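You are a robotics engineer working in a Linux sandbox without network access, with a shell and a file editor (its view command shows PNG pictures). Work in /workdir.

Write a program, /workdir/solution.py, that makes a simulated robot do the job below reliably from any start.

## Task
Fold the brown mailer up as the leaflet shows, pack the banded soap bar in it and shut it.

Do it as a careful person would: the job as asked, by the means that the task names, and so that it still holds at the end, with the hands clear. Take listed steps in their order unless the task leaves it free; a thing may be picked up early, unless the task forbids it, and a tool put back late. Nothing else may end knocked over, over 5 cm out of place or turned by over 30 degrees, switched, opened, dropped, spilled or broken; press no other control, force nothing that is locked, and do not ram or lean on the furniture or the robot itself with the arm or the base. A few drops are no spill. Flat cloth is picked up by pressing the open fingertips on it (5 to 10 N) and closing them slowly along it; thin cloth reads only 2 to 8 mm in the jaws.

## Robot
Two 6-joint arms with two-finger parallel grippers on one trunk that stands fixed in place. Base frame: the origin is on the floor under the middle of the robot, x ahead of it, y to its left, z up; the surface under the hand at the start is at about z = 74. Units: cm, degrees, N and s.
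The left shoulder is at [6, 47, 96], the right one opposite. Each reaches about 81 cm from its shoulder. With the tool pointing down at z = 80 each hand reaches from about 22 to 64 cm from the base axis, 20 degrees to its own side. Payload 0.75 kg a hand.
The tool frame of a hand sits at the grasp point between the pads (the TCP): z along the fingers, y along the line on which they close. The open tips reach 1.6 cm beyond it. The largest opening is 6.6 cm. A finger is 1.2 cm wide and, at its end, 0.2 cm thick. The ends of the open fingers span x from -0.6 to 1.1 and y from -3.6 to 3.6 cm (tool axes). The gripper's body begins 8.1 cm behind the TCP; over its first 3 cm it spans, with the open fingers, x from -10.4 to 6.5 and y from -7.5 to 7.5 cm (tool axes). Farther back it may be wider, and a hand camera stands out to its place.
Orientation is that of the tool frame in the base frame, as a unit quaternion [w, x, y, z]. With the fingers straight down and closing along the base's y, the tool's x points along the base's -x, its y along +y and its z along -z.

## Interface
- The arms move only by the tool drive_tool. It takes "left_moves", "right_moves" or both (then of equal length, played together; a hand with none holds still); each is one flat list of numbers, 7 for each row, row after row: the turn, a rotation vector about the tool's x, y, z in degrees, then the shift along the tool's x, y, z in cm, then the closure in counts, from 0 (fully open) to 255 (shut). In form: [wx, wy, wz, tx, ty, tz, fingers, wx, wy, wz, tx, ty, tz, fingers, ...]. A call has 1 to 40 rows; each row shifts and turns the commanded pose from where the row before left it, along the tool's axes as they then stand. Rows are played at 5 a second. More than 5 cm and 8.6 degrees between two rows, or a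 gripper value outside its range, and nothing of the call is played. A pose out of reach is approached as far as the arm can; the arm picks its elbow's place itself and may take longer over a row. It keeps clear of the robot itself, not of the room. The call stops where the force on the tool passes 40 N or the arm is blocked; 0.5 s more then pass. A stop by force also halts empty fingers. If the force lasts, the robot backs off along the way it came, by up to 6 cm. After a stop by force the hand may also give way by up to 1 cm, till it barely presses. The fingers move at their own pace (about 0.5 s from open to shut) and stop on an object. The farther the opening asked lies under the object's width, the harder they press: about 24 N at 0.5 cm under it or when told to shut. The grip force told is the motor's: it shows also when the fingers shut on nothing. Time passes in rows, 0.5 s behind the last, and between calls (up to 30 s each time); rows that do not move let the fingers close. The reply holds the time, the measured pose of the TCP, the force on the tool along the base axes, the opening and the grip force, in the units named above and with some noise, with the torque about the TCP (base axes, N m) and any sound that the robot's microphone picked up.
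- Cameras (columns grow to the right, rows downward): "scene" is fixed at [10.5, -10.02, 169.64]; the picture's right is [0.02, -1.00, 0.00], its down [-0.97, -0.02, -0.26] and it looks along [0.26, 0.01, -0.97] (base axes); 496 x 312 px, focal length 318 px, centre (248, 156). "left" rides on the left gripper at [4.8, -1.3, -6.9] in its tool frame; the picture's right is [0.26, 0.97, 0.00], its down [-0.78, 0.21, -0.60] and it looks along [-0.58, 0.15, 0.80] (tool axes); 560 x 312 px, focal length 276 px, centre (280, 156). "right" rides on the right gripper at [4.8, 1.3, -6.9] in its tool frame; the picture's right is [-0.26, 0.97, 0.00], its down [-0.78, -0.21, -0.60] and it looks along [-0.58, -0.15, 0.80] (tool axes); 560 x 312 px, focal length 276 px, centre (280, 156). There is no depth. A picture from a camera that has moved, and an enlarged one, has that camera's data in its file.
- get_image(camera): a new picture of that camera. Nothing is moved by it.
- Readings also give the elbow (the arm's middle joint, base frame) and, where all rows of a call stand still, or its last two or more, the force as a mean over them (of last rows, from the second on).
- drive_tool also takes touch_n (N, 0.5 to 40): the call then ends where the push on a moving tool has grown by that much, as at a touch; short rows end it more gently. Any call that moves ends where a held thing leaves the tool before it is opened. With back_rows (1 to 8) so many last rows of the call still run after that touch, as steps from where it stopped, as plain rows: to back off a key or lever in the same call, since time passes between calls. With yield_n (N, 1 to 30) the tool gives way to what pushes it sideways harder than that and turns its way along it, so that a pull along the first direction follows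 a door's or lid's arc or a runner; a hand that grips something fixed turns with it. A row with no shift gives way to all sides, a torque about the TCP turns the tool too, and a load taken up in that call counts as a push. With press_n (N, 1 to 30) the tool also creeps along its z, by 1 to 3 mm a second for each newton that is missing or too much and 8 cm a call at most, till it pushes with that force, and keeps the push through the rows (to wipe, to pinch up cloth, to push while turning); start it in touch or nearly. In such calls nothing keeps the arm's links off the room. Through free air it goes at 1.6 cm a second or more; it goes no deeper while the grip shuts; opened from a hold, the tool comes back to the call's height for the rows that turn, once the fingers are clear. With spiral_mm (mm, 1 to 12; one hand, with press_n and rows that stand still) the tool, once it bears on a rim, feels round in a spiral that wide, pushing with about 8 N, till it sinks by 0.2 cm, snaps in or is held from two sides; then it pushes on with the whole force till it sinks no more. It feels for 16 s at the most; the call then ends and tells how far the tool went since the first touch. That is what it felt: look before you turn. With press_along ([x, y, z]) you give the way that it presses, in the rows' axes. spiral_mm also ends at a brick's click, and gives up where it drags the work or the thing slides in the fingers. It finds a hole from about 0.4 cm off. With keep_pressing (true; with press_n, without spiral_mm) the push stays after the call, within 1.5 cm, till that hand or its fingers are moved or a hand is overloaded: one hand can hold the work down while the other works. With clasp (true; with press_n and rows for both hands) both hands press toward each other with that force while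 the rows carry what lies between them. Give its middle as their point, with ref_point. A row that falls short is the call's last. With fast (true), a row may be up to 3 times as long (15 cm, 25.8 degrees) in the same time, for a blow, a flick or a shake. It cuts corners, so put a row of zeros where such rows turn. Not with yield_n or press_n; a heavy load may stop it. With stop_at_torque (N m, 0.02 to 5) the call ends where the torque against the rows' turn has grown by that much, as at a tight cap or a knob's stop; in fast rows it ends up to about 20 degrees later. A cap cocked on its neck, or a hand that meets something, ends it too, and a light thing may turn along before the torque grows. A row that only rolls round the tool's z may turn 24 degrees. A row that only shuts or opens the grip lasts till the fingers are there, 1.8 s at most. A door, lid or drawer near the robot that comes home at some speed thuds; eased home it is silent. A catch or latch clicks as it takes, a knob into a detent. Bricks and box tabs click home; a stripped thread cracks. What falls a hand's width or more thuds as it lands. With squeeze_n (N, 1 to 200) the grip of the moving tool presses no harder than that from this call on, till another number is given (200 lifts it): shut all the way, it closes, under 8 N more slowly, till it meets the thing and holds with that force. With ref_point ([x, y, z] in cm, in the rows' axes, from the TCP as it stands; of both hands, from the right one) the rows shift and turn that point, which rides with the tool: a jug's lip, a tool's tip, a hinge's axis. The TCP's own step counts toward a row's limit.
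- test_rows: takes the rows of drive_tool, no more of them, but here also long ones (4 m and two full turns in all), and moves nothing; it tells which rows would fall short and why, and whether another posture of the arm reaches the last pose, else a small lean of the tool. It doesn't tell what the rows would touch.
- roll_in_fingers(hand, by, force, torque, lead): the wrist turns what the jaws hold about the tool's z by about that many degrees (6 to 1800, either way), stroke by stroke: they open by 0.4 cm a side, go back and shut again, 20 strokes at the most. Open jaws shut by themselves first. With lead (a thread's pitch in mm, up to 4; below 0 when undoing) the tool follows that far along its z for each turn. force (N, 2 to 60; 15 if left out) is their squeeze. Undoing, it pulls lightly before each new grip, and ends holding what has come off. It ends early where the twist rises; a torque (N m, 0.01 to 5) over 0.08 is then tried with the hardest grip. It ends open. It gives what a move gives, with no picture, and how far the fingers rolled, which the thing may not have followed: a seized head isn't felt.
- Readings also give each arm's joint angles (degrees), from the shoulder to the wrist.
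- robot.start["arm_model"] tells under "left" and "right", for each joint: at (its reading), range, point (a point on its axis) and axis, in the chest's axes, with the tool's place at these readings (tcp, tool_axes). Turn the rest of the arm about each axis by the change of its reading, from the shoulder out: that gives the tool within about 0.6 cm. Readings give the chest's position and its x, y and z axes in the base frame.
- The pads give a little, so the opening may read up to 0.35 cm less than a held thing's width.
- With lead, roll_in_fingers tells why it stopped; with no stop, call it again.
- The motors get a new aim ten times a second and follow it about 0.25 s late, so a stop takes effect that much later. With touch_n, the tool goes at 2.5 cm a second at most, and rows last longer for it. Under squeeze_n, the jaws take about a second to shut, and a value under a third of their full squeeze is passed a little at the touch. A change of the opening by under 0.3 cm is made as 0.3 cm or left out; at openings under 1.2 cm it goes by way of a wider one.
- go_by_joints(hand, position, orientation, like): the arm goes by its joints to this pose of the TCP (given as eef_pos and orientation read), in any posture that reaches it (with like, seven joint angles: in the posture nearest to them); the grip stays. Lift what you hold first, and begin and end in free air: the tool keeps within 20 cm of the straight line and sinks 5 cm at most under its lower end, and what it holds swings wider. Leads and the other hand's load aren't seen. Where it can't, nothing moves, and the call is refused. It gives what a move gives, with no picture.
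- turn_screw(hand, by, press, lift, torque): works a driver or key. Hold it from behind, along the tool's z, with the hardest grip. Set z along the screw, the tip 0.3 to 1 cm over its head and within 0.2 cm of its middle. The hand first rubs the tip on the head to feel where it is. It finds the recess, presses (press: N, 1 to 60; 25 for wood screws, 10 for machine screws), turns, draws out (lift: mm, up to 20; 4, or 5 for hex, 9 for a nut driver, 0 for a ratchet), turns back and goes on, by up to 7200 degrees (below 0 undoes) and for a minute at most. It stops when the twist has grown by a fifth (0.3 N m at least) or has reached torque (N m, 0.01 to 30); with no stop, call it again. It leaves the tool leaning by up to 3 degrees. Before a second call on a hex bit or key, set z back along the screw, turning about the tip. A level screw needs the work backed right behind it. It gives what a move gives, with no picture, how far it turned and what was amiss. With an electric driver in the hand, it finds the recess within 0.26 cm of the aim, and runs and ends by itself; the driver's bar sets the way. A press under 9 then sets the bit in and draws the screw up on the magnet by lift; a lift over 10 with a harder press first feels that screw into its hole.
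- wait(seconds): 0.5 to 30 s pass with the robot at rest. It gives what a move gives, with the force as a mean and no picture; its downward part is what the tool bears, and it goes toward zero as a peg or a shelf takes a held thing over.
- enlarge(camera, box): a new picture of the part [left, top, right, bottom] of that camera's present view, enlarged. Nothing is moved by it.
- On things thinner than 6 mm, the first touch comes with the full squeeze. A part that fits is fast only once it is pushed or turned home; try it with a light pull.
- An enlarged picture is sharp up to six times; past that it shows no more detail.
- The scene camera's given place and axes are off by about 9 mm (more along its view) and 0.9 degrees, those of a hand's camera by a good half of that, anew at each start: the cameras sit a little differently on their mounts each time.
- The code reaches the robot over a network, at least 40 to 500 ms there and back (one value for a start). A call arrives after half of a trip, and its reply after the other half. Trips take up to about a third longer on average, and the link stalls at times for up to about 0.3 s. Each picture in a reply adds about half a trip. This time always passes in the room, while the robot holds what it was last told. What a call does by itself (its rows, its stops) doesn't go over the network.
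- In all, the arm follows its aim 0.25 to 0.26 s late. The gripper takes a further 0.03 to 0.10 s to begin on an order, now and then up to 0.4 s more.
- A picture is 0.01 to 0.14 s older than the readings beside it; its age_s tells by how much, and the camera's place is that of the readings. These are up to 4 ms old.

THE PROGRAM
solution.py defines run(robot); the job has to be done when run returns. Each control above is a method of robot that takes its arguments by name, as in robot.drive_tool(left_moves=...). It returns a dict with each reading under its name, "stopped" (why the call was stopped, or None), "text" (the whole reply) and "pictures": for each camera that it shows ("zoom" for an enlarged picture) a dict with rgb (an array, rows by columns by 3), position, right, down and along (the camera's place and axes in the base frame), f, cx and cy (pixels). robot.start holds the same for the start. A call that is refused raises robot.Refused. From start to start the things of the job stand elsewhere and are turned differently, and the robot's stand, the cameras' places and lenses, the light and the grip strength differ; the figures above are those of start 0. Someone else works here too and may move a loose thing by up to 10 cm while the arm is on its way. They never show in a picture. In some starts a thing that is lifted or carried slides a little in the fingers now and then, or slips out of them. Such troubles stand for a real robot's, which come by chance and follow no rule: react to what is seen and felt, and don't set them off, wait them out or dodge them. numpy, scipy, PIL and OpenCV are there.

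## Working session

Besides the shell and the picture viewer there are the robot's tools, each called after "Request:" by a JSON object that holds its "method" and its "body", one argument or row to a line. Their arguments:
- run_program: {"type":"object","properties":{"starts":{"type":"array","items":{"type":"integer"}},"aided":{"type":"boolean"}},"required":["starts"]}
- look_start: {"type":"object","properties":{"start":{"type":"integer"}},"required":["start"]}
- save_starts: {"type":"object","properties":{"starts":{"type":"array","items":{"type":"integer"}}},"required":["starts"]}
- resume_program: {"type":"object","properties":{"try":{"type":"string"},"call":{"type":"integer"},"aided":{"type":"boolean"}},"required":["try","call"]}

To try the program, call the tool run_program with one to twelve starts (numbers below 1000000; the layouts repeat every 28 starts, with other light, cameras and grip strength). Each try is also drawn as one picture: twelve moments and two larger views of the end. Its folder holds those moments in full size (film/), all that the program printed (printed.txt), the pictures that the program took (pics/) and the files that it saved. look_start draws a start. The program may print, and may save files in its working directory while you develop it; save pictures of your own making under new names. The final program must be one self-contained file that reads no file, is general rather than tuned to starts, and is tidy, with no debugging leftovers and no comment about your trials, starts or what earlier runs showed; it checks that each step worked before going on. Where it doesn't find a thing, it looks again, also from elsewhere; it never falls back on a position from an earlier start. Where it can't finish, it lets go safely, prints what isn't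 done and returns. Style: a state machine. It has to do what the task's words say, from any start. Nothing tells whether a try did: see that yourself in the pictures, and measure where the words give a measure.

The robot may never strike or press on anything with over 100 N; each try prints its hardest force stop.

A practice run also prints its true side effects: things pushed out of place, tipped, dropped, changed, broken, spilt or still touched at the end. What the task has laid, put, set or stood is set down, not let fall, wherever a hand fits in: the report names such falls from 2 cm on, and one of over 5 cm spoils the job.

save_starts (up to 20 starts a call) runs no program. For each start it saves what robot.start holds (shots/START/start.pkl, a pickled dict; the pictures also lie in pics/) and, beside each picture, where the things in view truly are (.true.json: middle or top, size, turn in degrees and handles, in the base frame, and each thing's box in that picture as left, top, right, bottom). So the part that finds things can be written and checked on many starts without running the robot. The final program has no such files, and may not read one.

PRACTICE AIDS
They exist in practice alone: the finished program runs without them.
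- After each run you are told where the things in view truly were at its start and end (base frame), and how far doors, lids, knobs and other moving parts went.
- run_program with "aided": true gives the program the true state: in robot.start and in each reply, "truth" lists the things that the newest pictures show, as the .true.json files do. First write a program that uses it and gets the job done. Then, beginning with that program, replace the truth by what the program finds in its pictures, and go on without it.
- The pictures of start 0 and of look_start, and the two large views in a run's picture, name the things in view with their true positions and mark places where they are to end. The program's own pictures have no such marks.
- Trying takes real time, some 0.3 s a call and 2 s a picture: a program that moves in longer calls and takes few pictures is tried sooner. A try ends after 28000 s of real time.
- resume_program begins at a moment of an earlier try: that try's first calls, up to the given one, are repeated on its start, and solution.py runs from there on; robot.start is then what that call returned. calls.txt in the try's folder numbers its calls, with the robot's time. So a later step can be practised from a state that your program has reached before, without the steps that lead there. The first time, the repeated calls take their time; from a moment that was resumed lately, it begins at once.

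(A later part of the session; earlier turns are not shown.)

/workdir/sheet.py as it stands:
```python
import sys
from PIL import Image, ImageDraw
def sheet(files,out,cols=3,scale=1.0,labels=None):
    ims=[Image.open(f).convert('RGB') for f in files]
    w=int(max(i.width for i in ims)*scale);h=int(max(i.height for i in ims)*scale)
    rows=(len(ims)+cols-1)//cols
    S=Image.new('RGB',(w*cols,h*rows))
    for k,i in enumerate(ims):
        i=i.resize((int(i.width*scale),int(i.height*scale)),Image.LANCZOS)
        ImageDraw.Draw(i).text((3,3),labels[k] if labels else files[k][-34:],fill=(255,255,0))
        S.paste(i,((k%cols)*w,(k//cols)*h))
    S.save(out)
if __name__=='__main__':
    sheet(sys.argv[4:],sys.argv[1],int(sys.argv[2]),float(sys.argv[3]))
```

View /tmp/tray.png

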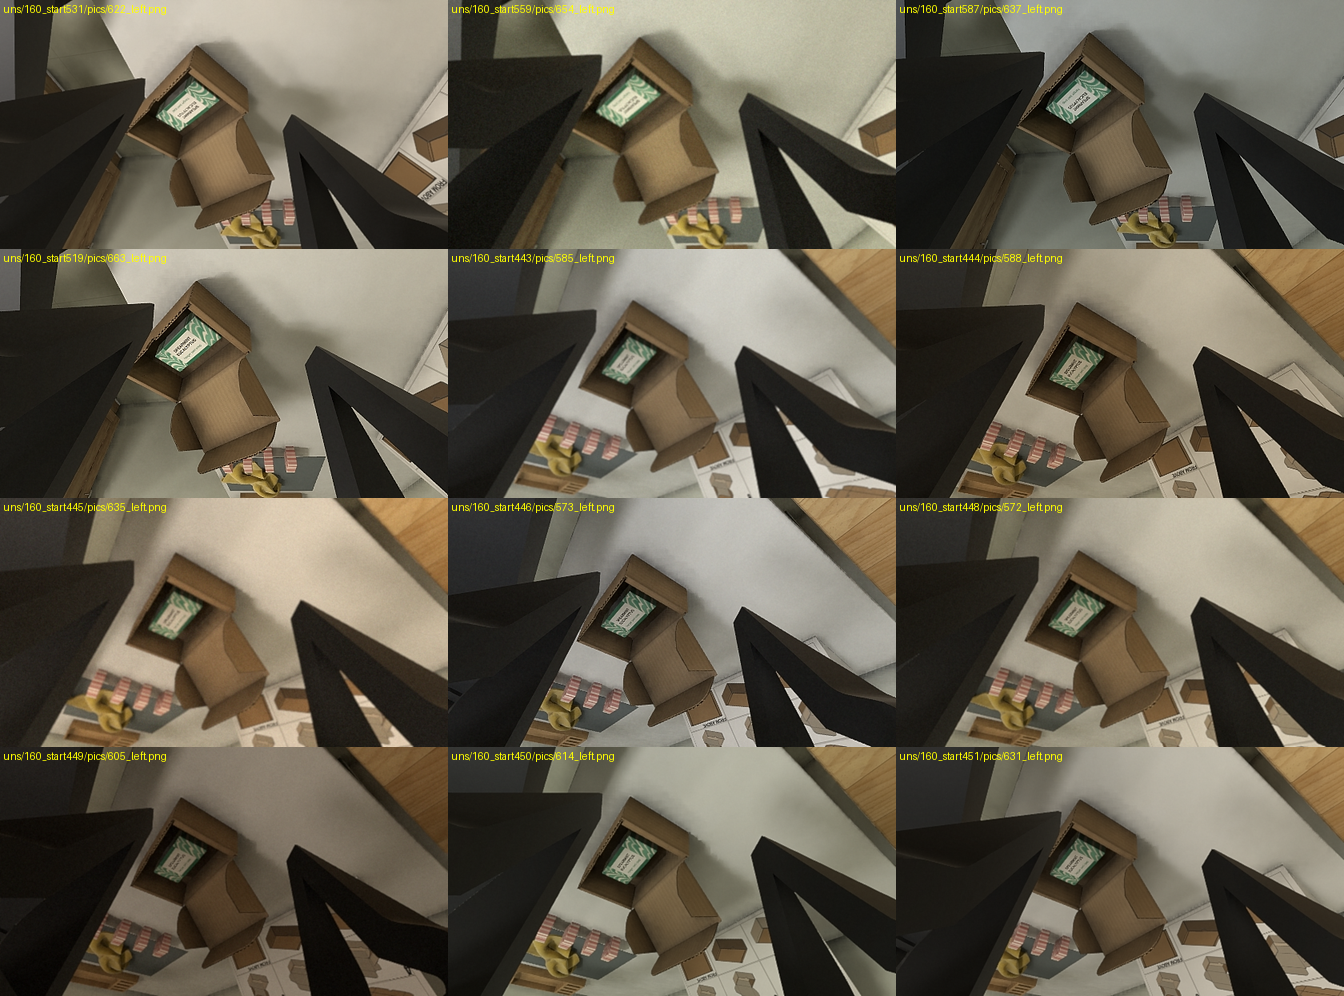

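View /tmp/end.png

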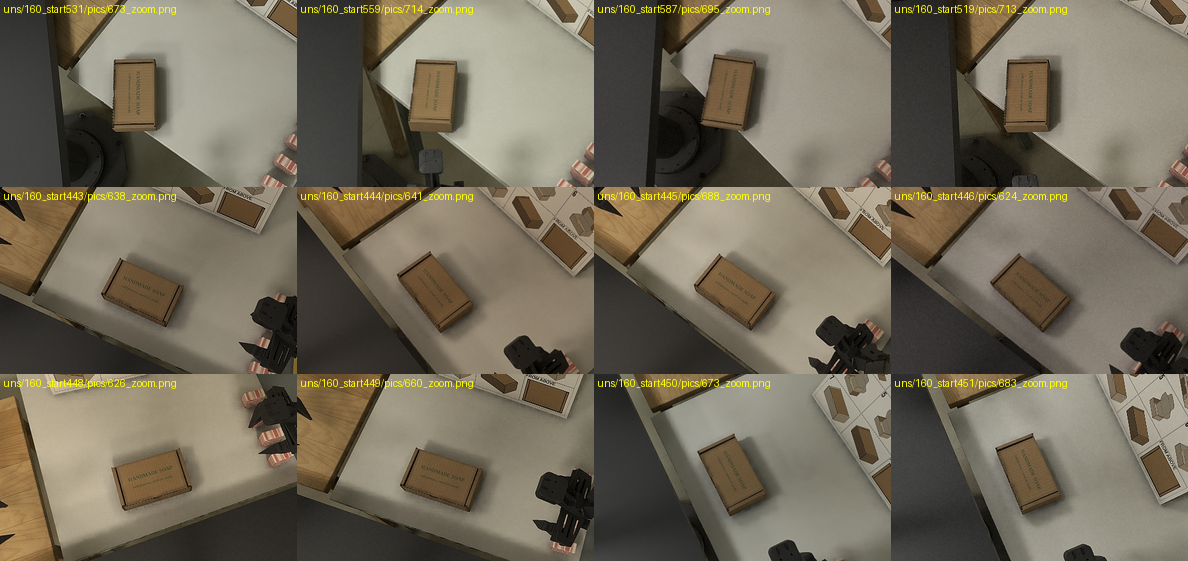

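```bash
cd /workdir && cmp solution.py final_160.py && echo same; sed -n 1525,1625p solution.py; cat runs/160_start519/printed.txt; grep -n "enlarge" runs/160_start519/calls.txt | tail -60 | cut -c1-140 | head -60
```

```text
same
        place = self.site(PACKING)
        x, y, _ = (soap.centre - (*place[:2], TABLE)) @ rz(place[2]) if soap else np.zeros(3)
        if y > (-22 if x < 27 else -14):
            place += rz(place[2]) @ (0, min(y + 25, 4 if self.slanting else 11), 0)
        self.bring_to(place)

    def draw_nearer(self, soap):
        """Press a fingertip on the soap bar's near end and draw it to the free spot beside the mailer; gives it as it should then lie."""
        pull = self.eyes.top.point(8.5, 48) - soap.centre
        end = rz(soap.yaw) @ np.clip(9 * unit(pull) @ rz(soap.yaw), -0.3 * soap.size, 0.3 * soap.size)
        press = Aim(soap.centre + end + soap.size[2] * UP, tool_axes(-UP, pull), SHUT)
        self.hands.travel({"right": press.but(9 * UP)})
        self.hands.move({"right": press.but(UP)}, step=1.5)
        way = [press, press.but(push=-7 * UP), press.but(pull, push=-7 * UP), press.but(pull), press.but(pull + UP)]
        self.hands.move({"right": way}, step=0.6, free=False)
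        self.hands.move({"right": press.but(pull + 10 * UP)})
        return soap._replace(centre=soap.centre + pull)

    def size_up(self, soap):
        """Look at the soap bar closely from above; a hand that has to lean for this still faces it."""
        target = soap.centre + 2 * UP
        self.hands.travel({"right": self.eyes.stance("right", (8, 45, 0), target, 27).about(target)})
        return find_soap([self.eyes.hand_view("right")])

    def get_at_soap(self):
        """Find the soap bar, make room there and measure it; draw it nearer if it lies too far out to be lifted."""
        soap = None
        for _ in range(6):
            expected = soap or self.spot_soap()
            self.make_room(expected)
            soap = expected and self.size_up(expected)
            if soap and soap.miss < 0.25 and np.linalg.norm(soap.centre - expected.centre) < 1.5:
                if np.linalg.norm((soap.centre - self.hands["right"].points[1])[:2]) < LIFTING_REACH:
                    return soap
                soap = self.draw_nearer(soap)
        raise Trouble("the soap bar is not seen lying within reach")

    def take_soap(self, soap):
        """Lift the soap bar just off the table; gives how the hand leans on it."""
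        hands = self.hands
        point, upright = soap.centre + 1.1 * UP, rz(soap.yaw) @ DOWN
        take = Aim(point, hands["right"].leaned(point, upright), closure(soap.size[1] + 1.1))
        hands.travel({"right": take.but(11 * UP)})
        hands.move({"right": take.but((soap.size[2] + 0.2) * UP)}, step=1.5)
        hands.settle("right")
        if not soap_in_place(soap, self.eyes.hand_view("right")):
            raise Trouble("the soap bar has been moved")
        hands.move({"right": take}, step=0.8)
        self.route = [take.but(grip=SHUT)]
        hands.move({"right": self.route}, free=False, dwell=6, squeeze_n=14)
        self.carry_soap(soap, [take.but(1.5 * UP, grip=SHUT)], step=0.8)
        return rotvec(upright.T @ take.R)

    def carry_soap(self, soap, way, **options):
        self.hands.move({"right": way}, **options)
        self.route += way
        if abs(self.hands["right"].gap - soap.size[1]) > 0.5:
            raise Trouble("the soap bar is not between the fingers")

    def way_round_lid(self, beside):
        """From where the soap bar was lifted to an aim beside the tray, wide of the lid's wing."""
        lifted, past = self.hands["right"].aim, beside.but(self.box.way(9, -3, 0))
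        way = [past, beside] if (lifted.point - past.point) @ self.box.way(1, 0, 0) > 0 else [beside]
        if self.slanting:        # a leaning hand passes over the wing, so it turns once it is clear of the other soaps
            return [lifted.but(8 * unit(past.point - lifted.point)), *way]
        return [*(aim.but(R=lifted.R) for aim in way), beside]

    def pack_soap(self):
        """Carry the soap bar low to the tray, lift it over the side wall and set it down on the floor."""
        soap = self.get_at_soap()
        box, hands, taken = self.box, self.hands, self.take_soap(soap)
        tilt = np.clip(taken, -24, 24)                                           # with more, the camera would meet the side wall
        height = 7.6 + soap.size[0] / 2 * sin(np.linalg.norm(taken - tilt))      # a tipped bar hangs lower
        put = Aim(box.point(0, abs(tilt[1]) / 20, CARD + 1.1), rz(box.yaw + 90) @ DOWN @ turn(tilt), SHUT)
        self.carry_soap(soap, self.way_round_lid(put.but(box.way(-1, -21, 1.3))))
        self.confirm()
        self.carry_soap(soap, [put.but(box.way(-1, -18, 3)), put.but(box.way(-1, -17, height))], step=1.5)
        self.carry_soap(soap, [put.but(box.way(-1, -5, height)), put.but(height * UP)], step=1.5)
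        hands.settle("right")
        self.confirm()
        self.carry_soap(soap, [put.but(0.8 * UP)], step=1.0)
        hands.move({"right": put.but(push=(0, 0, -4))}, step=0.3, free=False)
        self.route = []
        hands.move({"right": put.but(grip=closure(5.7))}, free=False, dwell=3, squeeze_n=200)
        hands.move({"right": [put.but(6.5 * UP, grip=None), put.but(box.way(-1, -22, 9), grip=None)]}, step=1.5)

    # -- the lid

    def flap_grip(self, name, panel, angle, grip=SHUT):
        """Aim of a hand that holds the tuck flap or a wing by its faces."""
        s, folds = SIDE[name], {panel: angle}
        spot, slant, camera = ((23.0, 3.8 * s), 60, 1) if panel == "tuck" else ((14.8, 9.7 * s), 63, -1)
        axes = self.box.frame(panel, folds)[0]
        R = tool_axes(axes @ vec(-cos(slant), -s * sin(slant), 0), axes @ vec(camera, 0, 0))
        return self.on(panel, folds, (*spot, CARD / 2), R, grip)

    def take_flap(self, name, panel):
        angle = self.box.folds[panel]
        self.approach({name: self.flap_grip(name, panel, angle, closure(5.0))}, near=0.0)
        self.shut_on_card(name, self.flap_grip(name, panel, angle))

pack the soap bar: the soap bar has been moved
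pack the soap bar: not yet done
the soap bar is packed and the mailer is shut
2:2 5.9 s enlarge
26:26 55.0 s enlarge
50:50 104.6 s enlarge
51:51 112.9 s enlarge
55:55 117.9 s enlarge
59:59 122.0 s enlarge
67:67 134.7 s enlarge
79:79 157.6 s enlarge
85:85 170.2 s enlarge
100:100 204.5 s enlarge
105:105 215.4 s enlarge
116:116 244.2 s enlarge
129:129 267.0 s enlarge
157:157 339.2 s enlarge
163:163 348.9 s enlarge
176:176 393.8 s enlarge
183:183 408.0 s enlarge
191:191 426.3 s enlarge
198:198 440.6 s enlarge
223:223 519.3 s enlarge
228:228 529.6 s enlarge
254:254 599.8 s enlarge
260:260 613.1 s enlarge
278:278 657.7 s enlarge
285:285 672.3 s enlarge
309:309 735.5 s enlarge
315:315 748.4 s enlarge
334:334 793.6 s enlarge
341:341 808.0 s enlarge
359:359 853.4 s enlarge
364:364 864.6 s enlarge
379:379 904.9 s enlarge
380:380 906.5 s enlarge
401:401 939.9 s enlarge
402:402 941.6 s enlarge
412:412 959.1 s enlarge
420:420 977.2 s enlarge
433:433 1008.3 s enlarge
441:441 1026.4 s enlarge
452:452 1052.3 s enlarge
460:460 1070.3 s enlarge
474:474 1096.0 s enlarge
481:481 1107.5 s enlarge
489:489 1123.7 s enlarge
494:494 1135.1 s enlarge
502:502 1153.2 s enlarge
508:508 1163.2 s enlarge
523:523 1208.0 s enlarge
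529:529 1218.3 s enlarge
549:549 1271.7 s enlarge
555:555 1281.7 s enlarge
569:569 1314.4 s enlarge
576:576 1327.0 s enlarge
591:591 1361.8 s enlarge
597:597 1374.7 s enlarge
605:605 1392.3 s enlarge
611:611 1403.0 s enlarge
626:626 1439.7 s enlarge
631:631 1449.1 s enlarge
651:651 1501.2 s enlarge
```

```bash
cd /workdir && head -40 solution.py; grep -n -i "start [0-9]\|trial\|earlier run\|debug\|TODO\|np.save\|imwrite\|open(" solution.py; grep -n "print(" solution.py; python3 -m pyflakes solution.py 2>/dev/null | head; for s in 531 559 587 519 443 444 445 446 448 449 450 451; do echo -n "$s: "; grep -c -i "thud\|slip\|left the tool" runs/160_start$s/calls.txt; done
```

```text
"""Fold a mailer up from its flat blank, pack the soap bar in it and shut it.

The hands' cameras first look at the flat blank from all round, which tells where the blank lies and how far the arms
are off their readings. A state machine then goes through the leaflet's steps; after each it fits a model of the
mailer to three pictures, and goes on only when the step is seen done. Units: cm, degrees, N.
"""
import re
from collections import Counter, namedtuple
from contextlib import suppress

import cv2
import numpy as np
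from scipy import ndimage
from scipy.optimize import least_squares
from scipy.spatial.transform import Rotation

HANDS = ("left", "right")
SIDE = {"left": 1, "right": -1}
TABLE = 74.0
UP = np.array([0.0, 0.0, 1.0])


class Trouble(Exception):
    """A step did not come out as it should; it may be tried again."""


class Lost(Exception):
    """The job cannot go on."""


# ---------------------------------------------------------------- geometry

def vec(*values):
    return np.array(values, float)


def unit(v):
    v = np.asarray(v, float)
    return v / np.linalg.norm(v)

674:            trial, trial_poses = build(numbers)
675:            return np.concatenate([((view.project(trial.points(panels, spots), pose) - pixels) * normals).sum(1)
676:                                   for view, pose, (panels, spots, pixels, normals) in zip(views, trial_poses, matches)])
714:        trial = Mailer(*box.place, {**box.folds, **folds})
715:        covered = sum(view.evidence[view.mask(trial) > 0].sum() / view.scale(box) ** 2 for view in views)
1800:        print(f"{state.task}: {trouble}")
1818:            print(f"{state.task}: not yet done")
1827:        print(trouble)
1830:    print("not done: " + ", ".join(agenda) if agenda else "the soap bar is packed and the mailer is shut")
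531: 0
559: 0
587: 0
519: 0
443: 0
444: 0
445: 0
446: 0
448: 0
449: 0
450: 0
451: 0
```

```bash
cd /workdir && d=runs/160_start519; sed -n 380,470p $d/calls.txt | awk '{print $1,$2,$4,$5,$6}' | grep -v drive_tool | tr '\n' ';'; echo; ls $d/pics | grep "_right.png" | awk -F_ '$1>=380 && $1<=520' | tr '\n' ' '
```

```text
380 906.5 enlarge  ;382 910.5 get_image  ;390 923.2 get_image  ;396 936.0 go_by_joints  ;397 937.1 go_by_joints  ;399 938.9 get_image  ;400 939.4 get_image  ;401 939.9 enlarge  ;402 941.6 enlarge  ;410 958.0 get_image  ;411 958.5 get_image  ;412 959.1 enlarge  ;418 976.2 get_image  ;419 976.7 get_image  ;420 977.2 enlarge  ;422 982.2 get_image  ;428 998.0 get_image  ;431 1007.2 get_image  ;432 1007.8 get_image  ;433 1008.3 enlarge  ;439 1025.3 get_image  ;440 1025.8 get_image  ;441 1026.4 enlarge  ;443 1031.2 get_image  ;450 1051.2 get_image  ;451 1051.7 get_image  ;452 1052.3 enlarge  ;458 1069.3 get_image  ;459 1069.8 get_image  ;460 1070.3 enlarge  ;462 1075.2 get_image  ;467 1083.3 get_image  ;
383_right.png 390_right.png 409_right.png 414_right.png 430_right.png 434_right.png 443_right.png 453_right.png 464_right.png 473_right.png 476_right.png 482_right.png 486_right.png 495_right.png 498_right.png 506_right.png 514_right.png 518_right.png 
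```

```bash
cd /workdir && d=runs/160_start519/pics; python3 sheet.py /tmp/s.png 3 0.8 $d/383_right.png $d/390_right.png $d/409_right.png $d/434_right.png $d/443_right.png $d/464_right.png $d/486_right.png $d/495_right.png $d/498_right.png; grep -n "def soap_in_place" -A22 solution.py
```

```text
804:def soap_in_place(soap, view):
805-    """Whether the green that a close view shows lies where the soap bar was found."""
806-    corners = CUBE * (soap.size + (2.0, 1.0, 0.2)) @ rz(soap.yaw).T + soap.centre
807-    outline = cv2.fillConvexPoly(np.zeros(view.green.shape, np.uint8), cv2.convexHull(view.project(corners).astype(np.int32)), 1)
808-    pixels = np.argwhere(view.green)
809-    near = pixels[np.linalg.norm(view.ground(pixels[:, ::-1] + 0.5) - soap.centre, axis=1) < 16]
810-    return outline[tuple(near.T)].sum() > max(1500, 0.97 * len(near))
811-
812-
813-def soap_inside(box, views):
814-    """Whether the soap bar is seen lying in the tray."""
815-    spots = np.concatenate([view.ground(np.argwhere(view.green)[:, ::-1] + 0.5, TABLE + CARD + SOAP[2]) for view in views])
816-    spots = np.abs((spots - box.centre) @ rz(box.yaw))
817-    near, within = (spots[:, :2] < (16, 20)).all(1).sum(), (spots[:, :2] < (5.0, 8.0)).all(1).sum()
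818-    return within > max(80, 0.9 * near)
819-
820-
821-# How the hands are held to look at the mailer: (lean, bearing, roll)
822-WATCH, LOW = (10, 70, 70), (36, 88, 88)
823-STANCES = ((15, 55, 0), (25, 55, -60), (50, 90, -150), (50, 120, -30), (35, 90, 0), (50, 120, 0), (35, 90, 30),
824-           (25, 90, 150), (35, 20, -150), (35, 0, 150), (25, 0, 120))
825-# How far an arm may be off its readings: joints (degrees), base (cm), camera mount (cm, degrees)
826-ARM_LEEWAY = vec(0.7, 0.4, 0.6, 2.5, 2.5, 1.5, 0.8, 0.3, 0.15, 0.5, 0.5, 0.5, 0.6, 0.6, 0.6)
```

View /tmp/s.png

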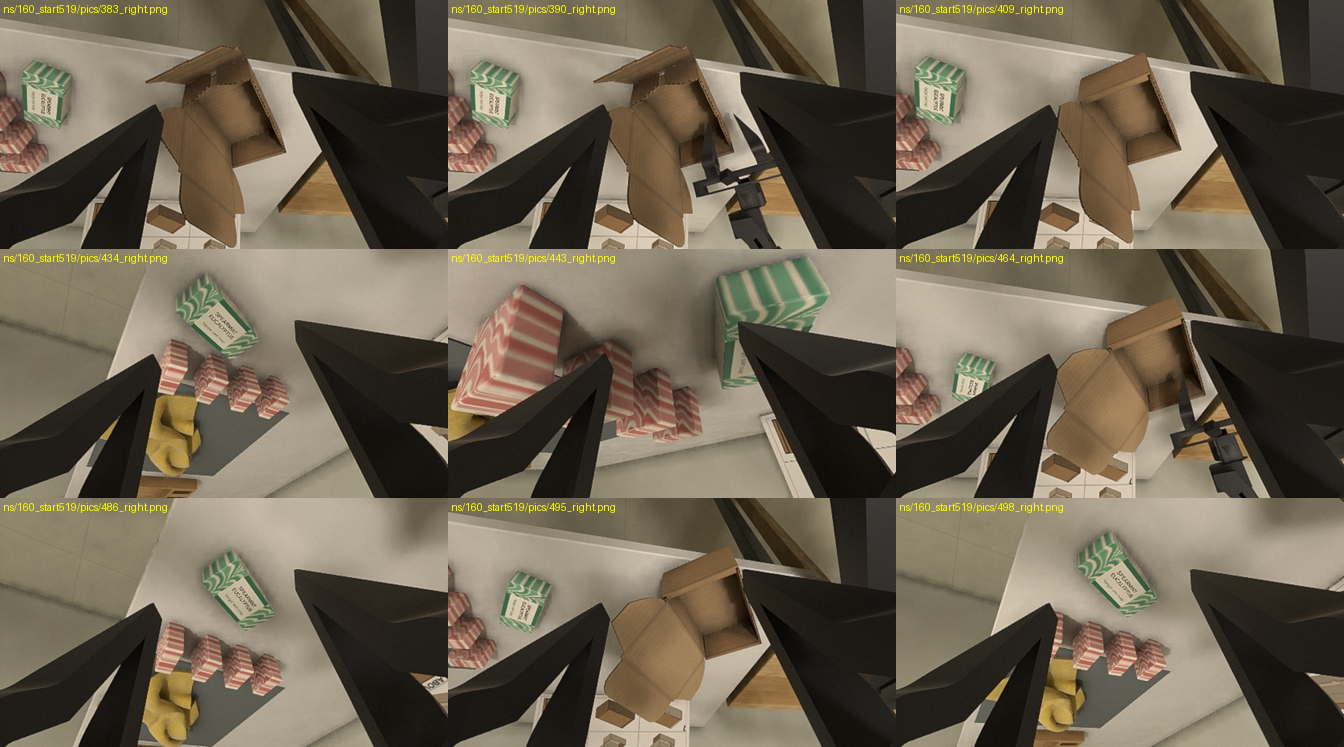

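```bash
cd /workdir && grep -n "TRIES" solution.py; sed -n 1755,1830p solution.py; grep -n "def lift_front\|def pry\|def raise_front" -A45 solution.py | head -120
```

```text
1742:TRIES = 7
1811:    while agenda and tries[agenda[0]] < TRIES:
def side_states(side, place):
    def raised(job):
        outer, top, inner = (job.box.folds[panel] for panel in side_folds(side, *LOCKED))
        return outer + 0.3 * (top + inner) > 30
    return [State(f"raise the {side} wall", place, lambda job: job.raise_side(side), [f"{side} outer", "front"], raised, [f"fold the {side} ears in"]),
            State(f"roll the {side} wall in", place, lambda job: job.fold_side(side), [side, "front", "back"],
                  lambda job: job.box.locked(f"{side} outer"), [f"raise the {side} wall"])]


def wing_state(side):
    return State(f"fold the {side} wing", PACKING, lambda job: job.fold_wing(side), ["lid", f"{side} wing"],
                 folded(**{f"{side} wing": (82, 120)}), ["turn the wings in"])


STATES = {state.task: state for state in (
    State("find the flat mailer", None, Job.survey, [], lambda job: True),
    State("lift the front wall", PRYING, Job.lift_front, ["front"], folded(front=(17, 110))),
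    State("fold the front wall up", FOLDING, Job.fold_front, ["front"], folded(front=(62, 110)), ["lift the front wall"]),
    State("raise the back wall", FOLDING, Job.raise_back, ["front", "back", "lid"], folded(back=(60, 110))),
    State("crease the back wall", FOLDING, Job.crease_back, ["back", "lid", "left back ear", "right back ear"],
          folded(back=(78, 110)), ["raise the back wall"]),
    ears_state("left"),
    ears_state("right"),
    *side_states("left", CORNERING),
    *side_states("right", TURNED),
    State("open the lid wide", None, Job.open_lid, ["lid"], folded(lid=(-60, -33))),
    State("pack the soap bar", None, Job.pack_soap, ["lid"], lambda job: soap_inside(job.box, job.views)),
    State("fold the tuck flap", PACKING, Job.fold_tuck, ["lid", "tuck"], folded(tuck=(52, 90))),
    State("turn the wings in", PACKING, Job.turn_wings, ["lid", "left wing", "right wing"],
          folded(left_wing=(WING_TURNED, 120), right_wing=(WING_TURNED, 120))),
    wing_state("right"),
    wing_state("left"),
    State("bring the lid forward", PACKING, Job.lower_lid, ["lid"], folded(lid=(10, 120))),
    State("shut the lid", PACKING, Job.shut_lid, ["closure"], lambda job: job.pressed and job.box.folds["lid"] > 86, ["bring the lid forward"]),
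)}


def attempt(job, state):
    """One go at a state: put the mailer in place, act, look; tells whether the state's work is seen done."""
    try:
        if state.place is not None:
            job.bring_to(job.site(state.place), exactly=job.go > 2)
        state.act(job)
        job.look(*state.parts)
    except (Trouble, job.robot.Refused) as trouble:
        print(f"{state.task}: {trouble}")
        job.back_off()
        if not job.box:
            return False
        job.look(*state.parts)
    return state.done(job)


def work_through(job, agenda):
    """Take the states in turn. One that fails is tried again, after those before it whose work has come undone."""
    tries = Counter()
    while agenda and tries[agenda[0]] < TRIES:
        state = STATES[agenda[0]]
        tries[state.task] += 1
        job.go = tries[state.task]
        if attempt(job, state):
            del agenda[0]
        else:
            print(f"{state.task}: not yet done")
            agenda[:0] = [task for task in state.needs if not STATES[task].done(job)]


def run(robot):
    job, agenda = Job(robot), list(STATES)
    try:
        work_through(job, agenda)
    except (Lost, Trouble, robot.Refused) as trouble:
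        print(trouble)
        with suppress(Trouble, robot.Refused):
            job.back_off()
    print("not done: " + ", ".join(agenda) if agenda else "the soap bar is packed and the mailer is shut")
1220:    def lift_front(self):
1221-        if self.slanting:
1222-            self.scoop_front()
1223-        else:
1224-            self.pry_front()
1225-        self.box.folds["front"] = 30
1226-        self.withdraw(*HANDS)
1227-
1228-    def scoop_front(self):
1229-        """Put a fingertip under the front wall where it overhangs the work top, and lift it."""
1230-        (R, finger), y = self.pad(forward=35), -3.5
1231-
1232-        def aim(angle, force=0.0, x=-9.5):
1233-            folds = {"front": angle}
1234-            return self.on("front", folds, (x, y, 0), R, closure(5.0), at=finger_tip(finger, 5.0), push=force * self.box.frame("front", folds)[0][:, 2])
1235-        self.hold_behind_front(0.0, -2.0)
1236-        self.approach({"right": aim(-15, x=-12.0)}, back=4, near=0.0)
1237-        self.together("right", [aim(-26)] + [aim(a, 3) for a in np.linspace(-14, 72, 8)], step=0.8)
1238-        self.together("right", [aim(50), aim(25), aim(20, x=-12.5)], step=1.2)
1239-
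1240:    def pry_front(self):
1241-        """Seat a pad on the table against the front wall's edge, and lift the edge by friction."""
1242-        box, top, push = self.box, 44, 8.0
1243-        (R, finger), y = self.pad(), 2.3 if box.centre[1] < -1.5 else -2.3
1244-
1245-        def aim(angle, off=0.0, force=0.0, up=0.0):
1246-            axes = box.frame("front", {"front": angle})[0]
1247-            return self.on("front", {"front": angle}, (-10.6 - off, y, 0), R, closure(5.0), at=finger_tip(finger, 5.0),
1248-                           push=force * axes[:, 0] + up * axes[:, 2])
1249-        self.hold_behind_front(2.1, y)
1250-        self.approach({"right": aim(0, 0.5)})
1251-        seat = [aim(0, 0.5), aim(0, 0.5, 0, -7), aim(0, 0, 0, -7), aim(0, 0, 3, -7), aim(0, 0, 6, -7), aim(0, 0, 6, -13), aim(0, 0, push, -13)]
1252-        self.together("right", seat, step=0.4, brace=1.0)
1253-        lift = [aim(a, 0, np.interp(a, (25, 42), (push, 7)), 4.5) for a in np.linspace(2, top, 8)]
1254-        self.together("right", [aim(0, 0, push)] + lift, step=0.5, brace=1.0)
1255-        self.together("right", [aim(top, 0, 4), aim(top), aim(top, 1.5)])
1256-
1257-    def sweep_front(self, begin):
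1258-        """Push the lifted front wall over, with a pad behind its edge, and let it spring back."""
1259-        box, hands = self.box, self.hands
1260-        (R, finger), overlap = self.pad(along=15), 1.1
1261-
1262-        def aim(angle, off=0.0, load=0.0):
1263-            gap, axes = np.interp(angle, (30, 100), (5.0, 2.5)), box.frame("front", {"front": angle})[0]
1264-            result = self.on("front", {"front": angle}, (-10.6 + (angle > 90) * overlap, -4.5, 0), R, closure(gap), at=finger_tip(finger, gap))
1265-            result.point += box.way(-off, 0, 0) - (angle <= 90) * overlap * UP
1266-            result.point[2] = max(result.point[2], TABLE + 0.35)
1267-            result.push = load * (5 * axes[:, 2] + np.interp(angle, (20, 50), (6.0, 1.5)) * axes[:, 0])
1268-            return result
1269-        clear = aim(begin, 1.5)
1270-        if np.linalg.norm(hands["right"].where() - clear.point) > 8:
1271-            hands.travel({"right": clear.but((overlap + 3) * UP)})
1272-        hands.move({"right": [clear.but((overlap + 1) * UP), clear]}, step=1.5)
1273-        self.together("right", [aim(begin), aim(begin + 1, 0, 1)] + [aim(a, 0, 1) for a in np.linspace(begin + 8, 143, 9)], step=1.5)
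1274-        self.robot.wait(seconds=3)
1275-        self.together("right", [aim(a) for a in np.linspace(138, 76, 5)] + [aim(76, 1.5), aim(76, 1.5).but((overlap + 2) * UP)], step=2.5)
1276-        box.folds["front"] = 76
1277-
1278-    def hold_behind_front(self, x, y):
1279-        self.hold("left", Aim(self.box.point(x, y, CARD), self.box.axes(lean(-25, -26), (-0.55, -0.83, 0)), SHUT), 22)
1280-
1281-    def fold_front(self):
1282-        self.hold_behind_front(3.4, -1.0 + 2.0 * (self.box.centre[1] < -1.5))
1283-        self.sweep_front(min(self.box.folds["front"] - 2, 60))
1284-        self.withdraw(*HANDS)
1285-
```

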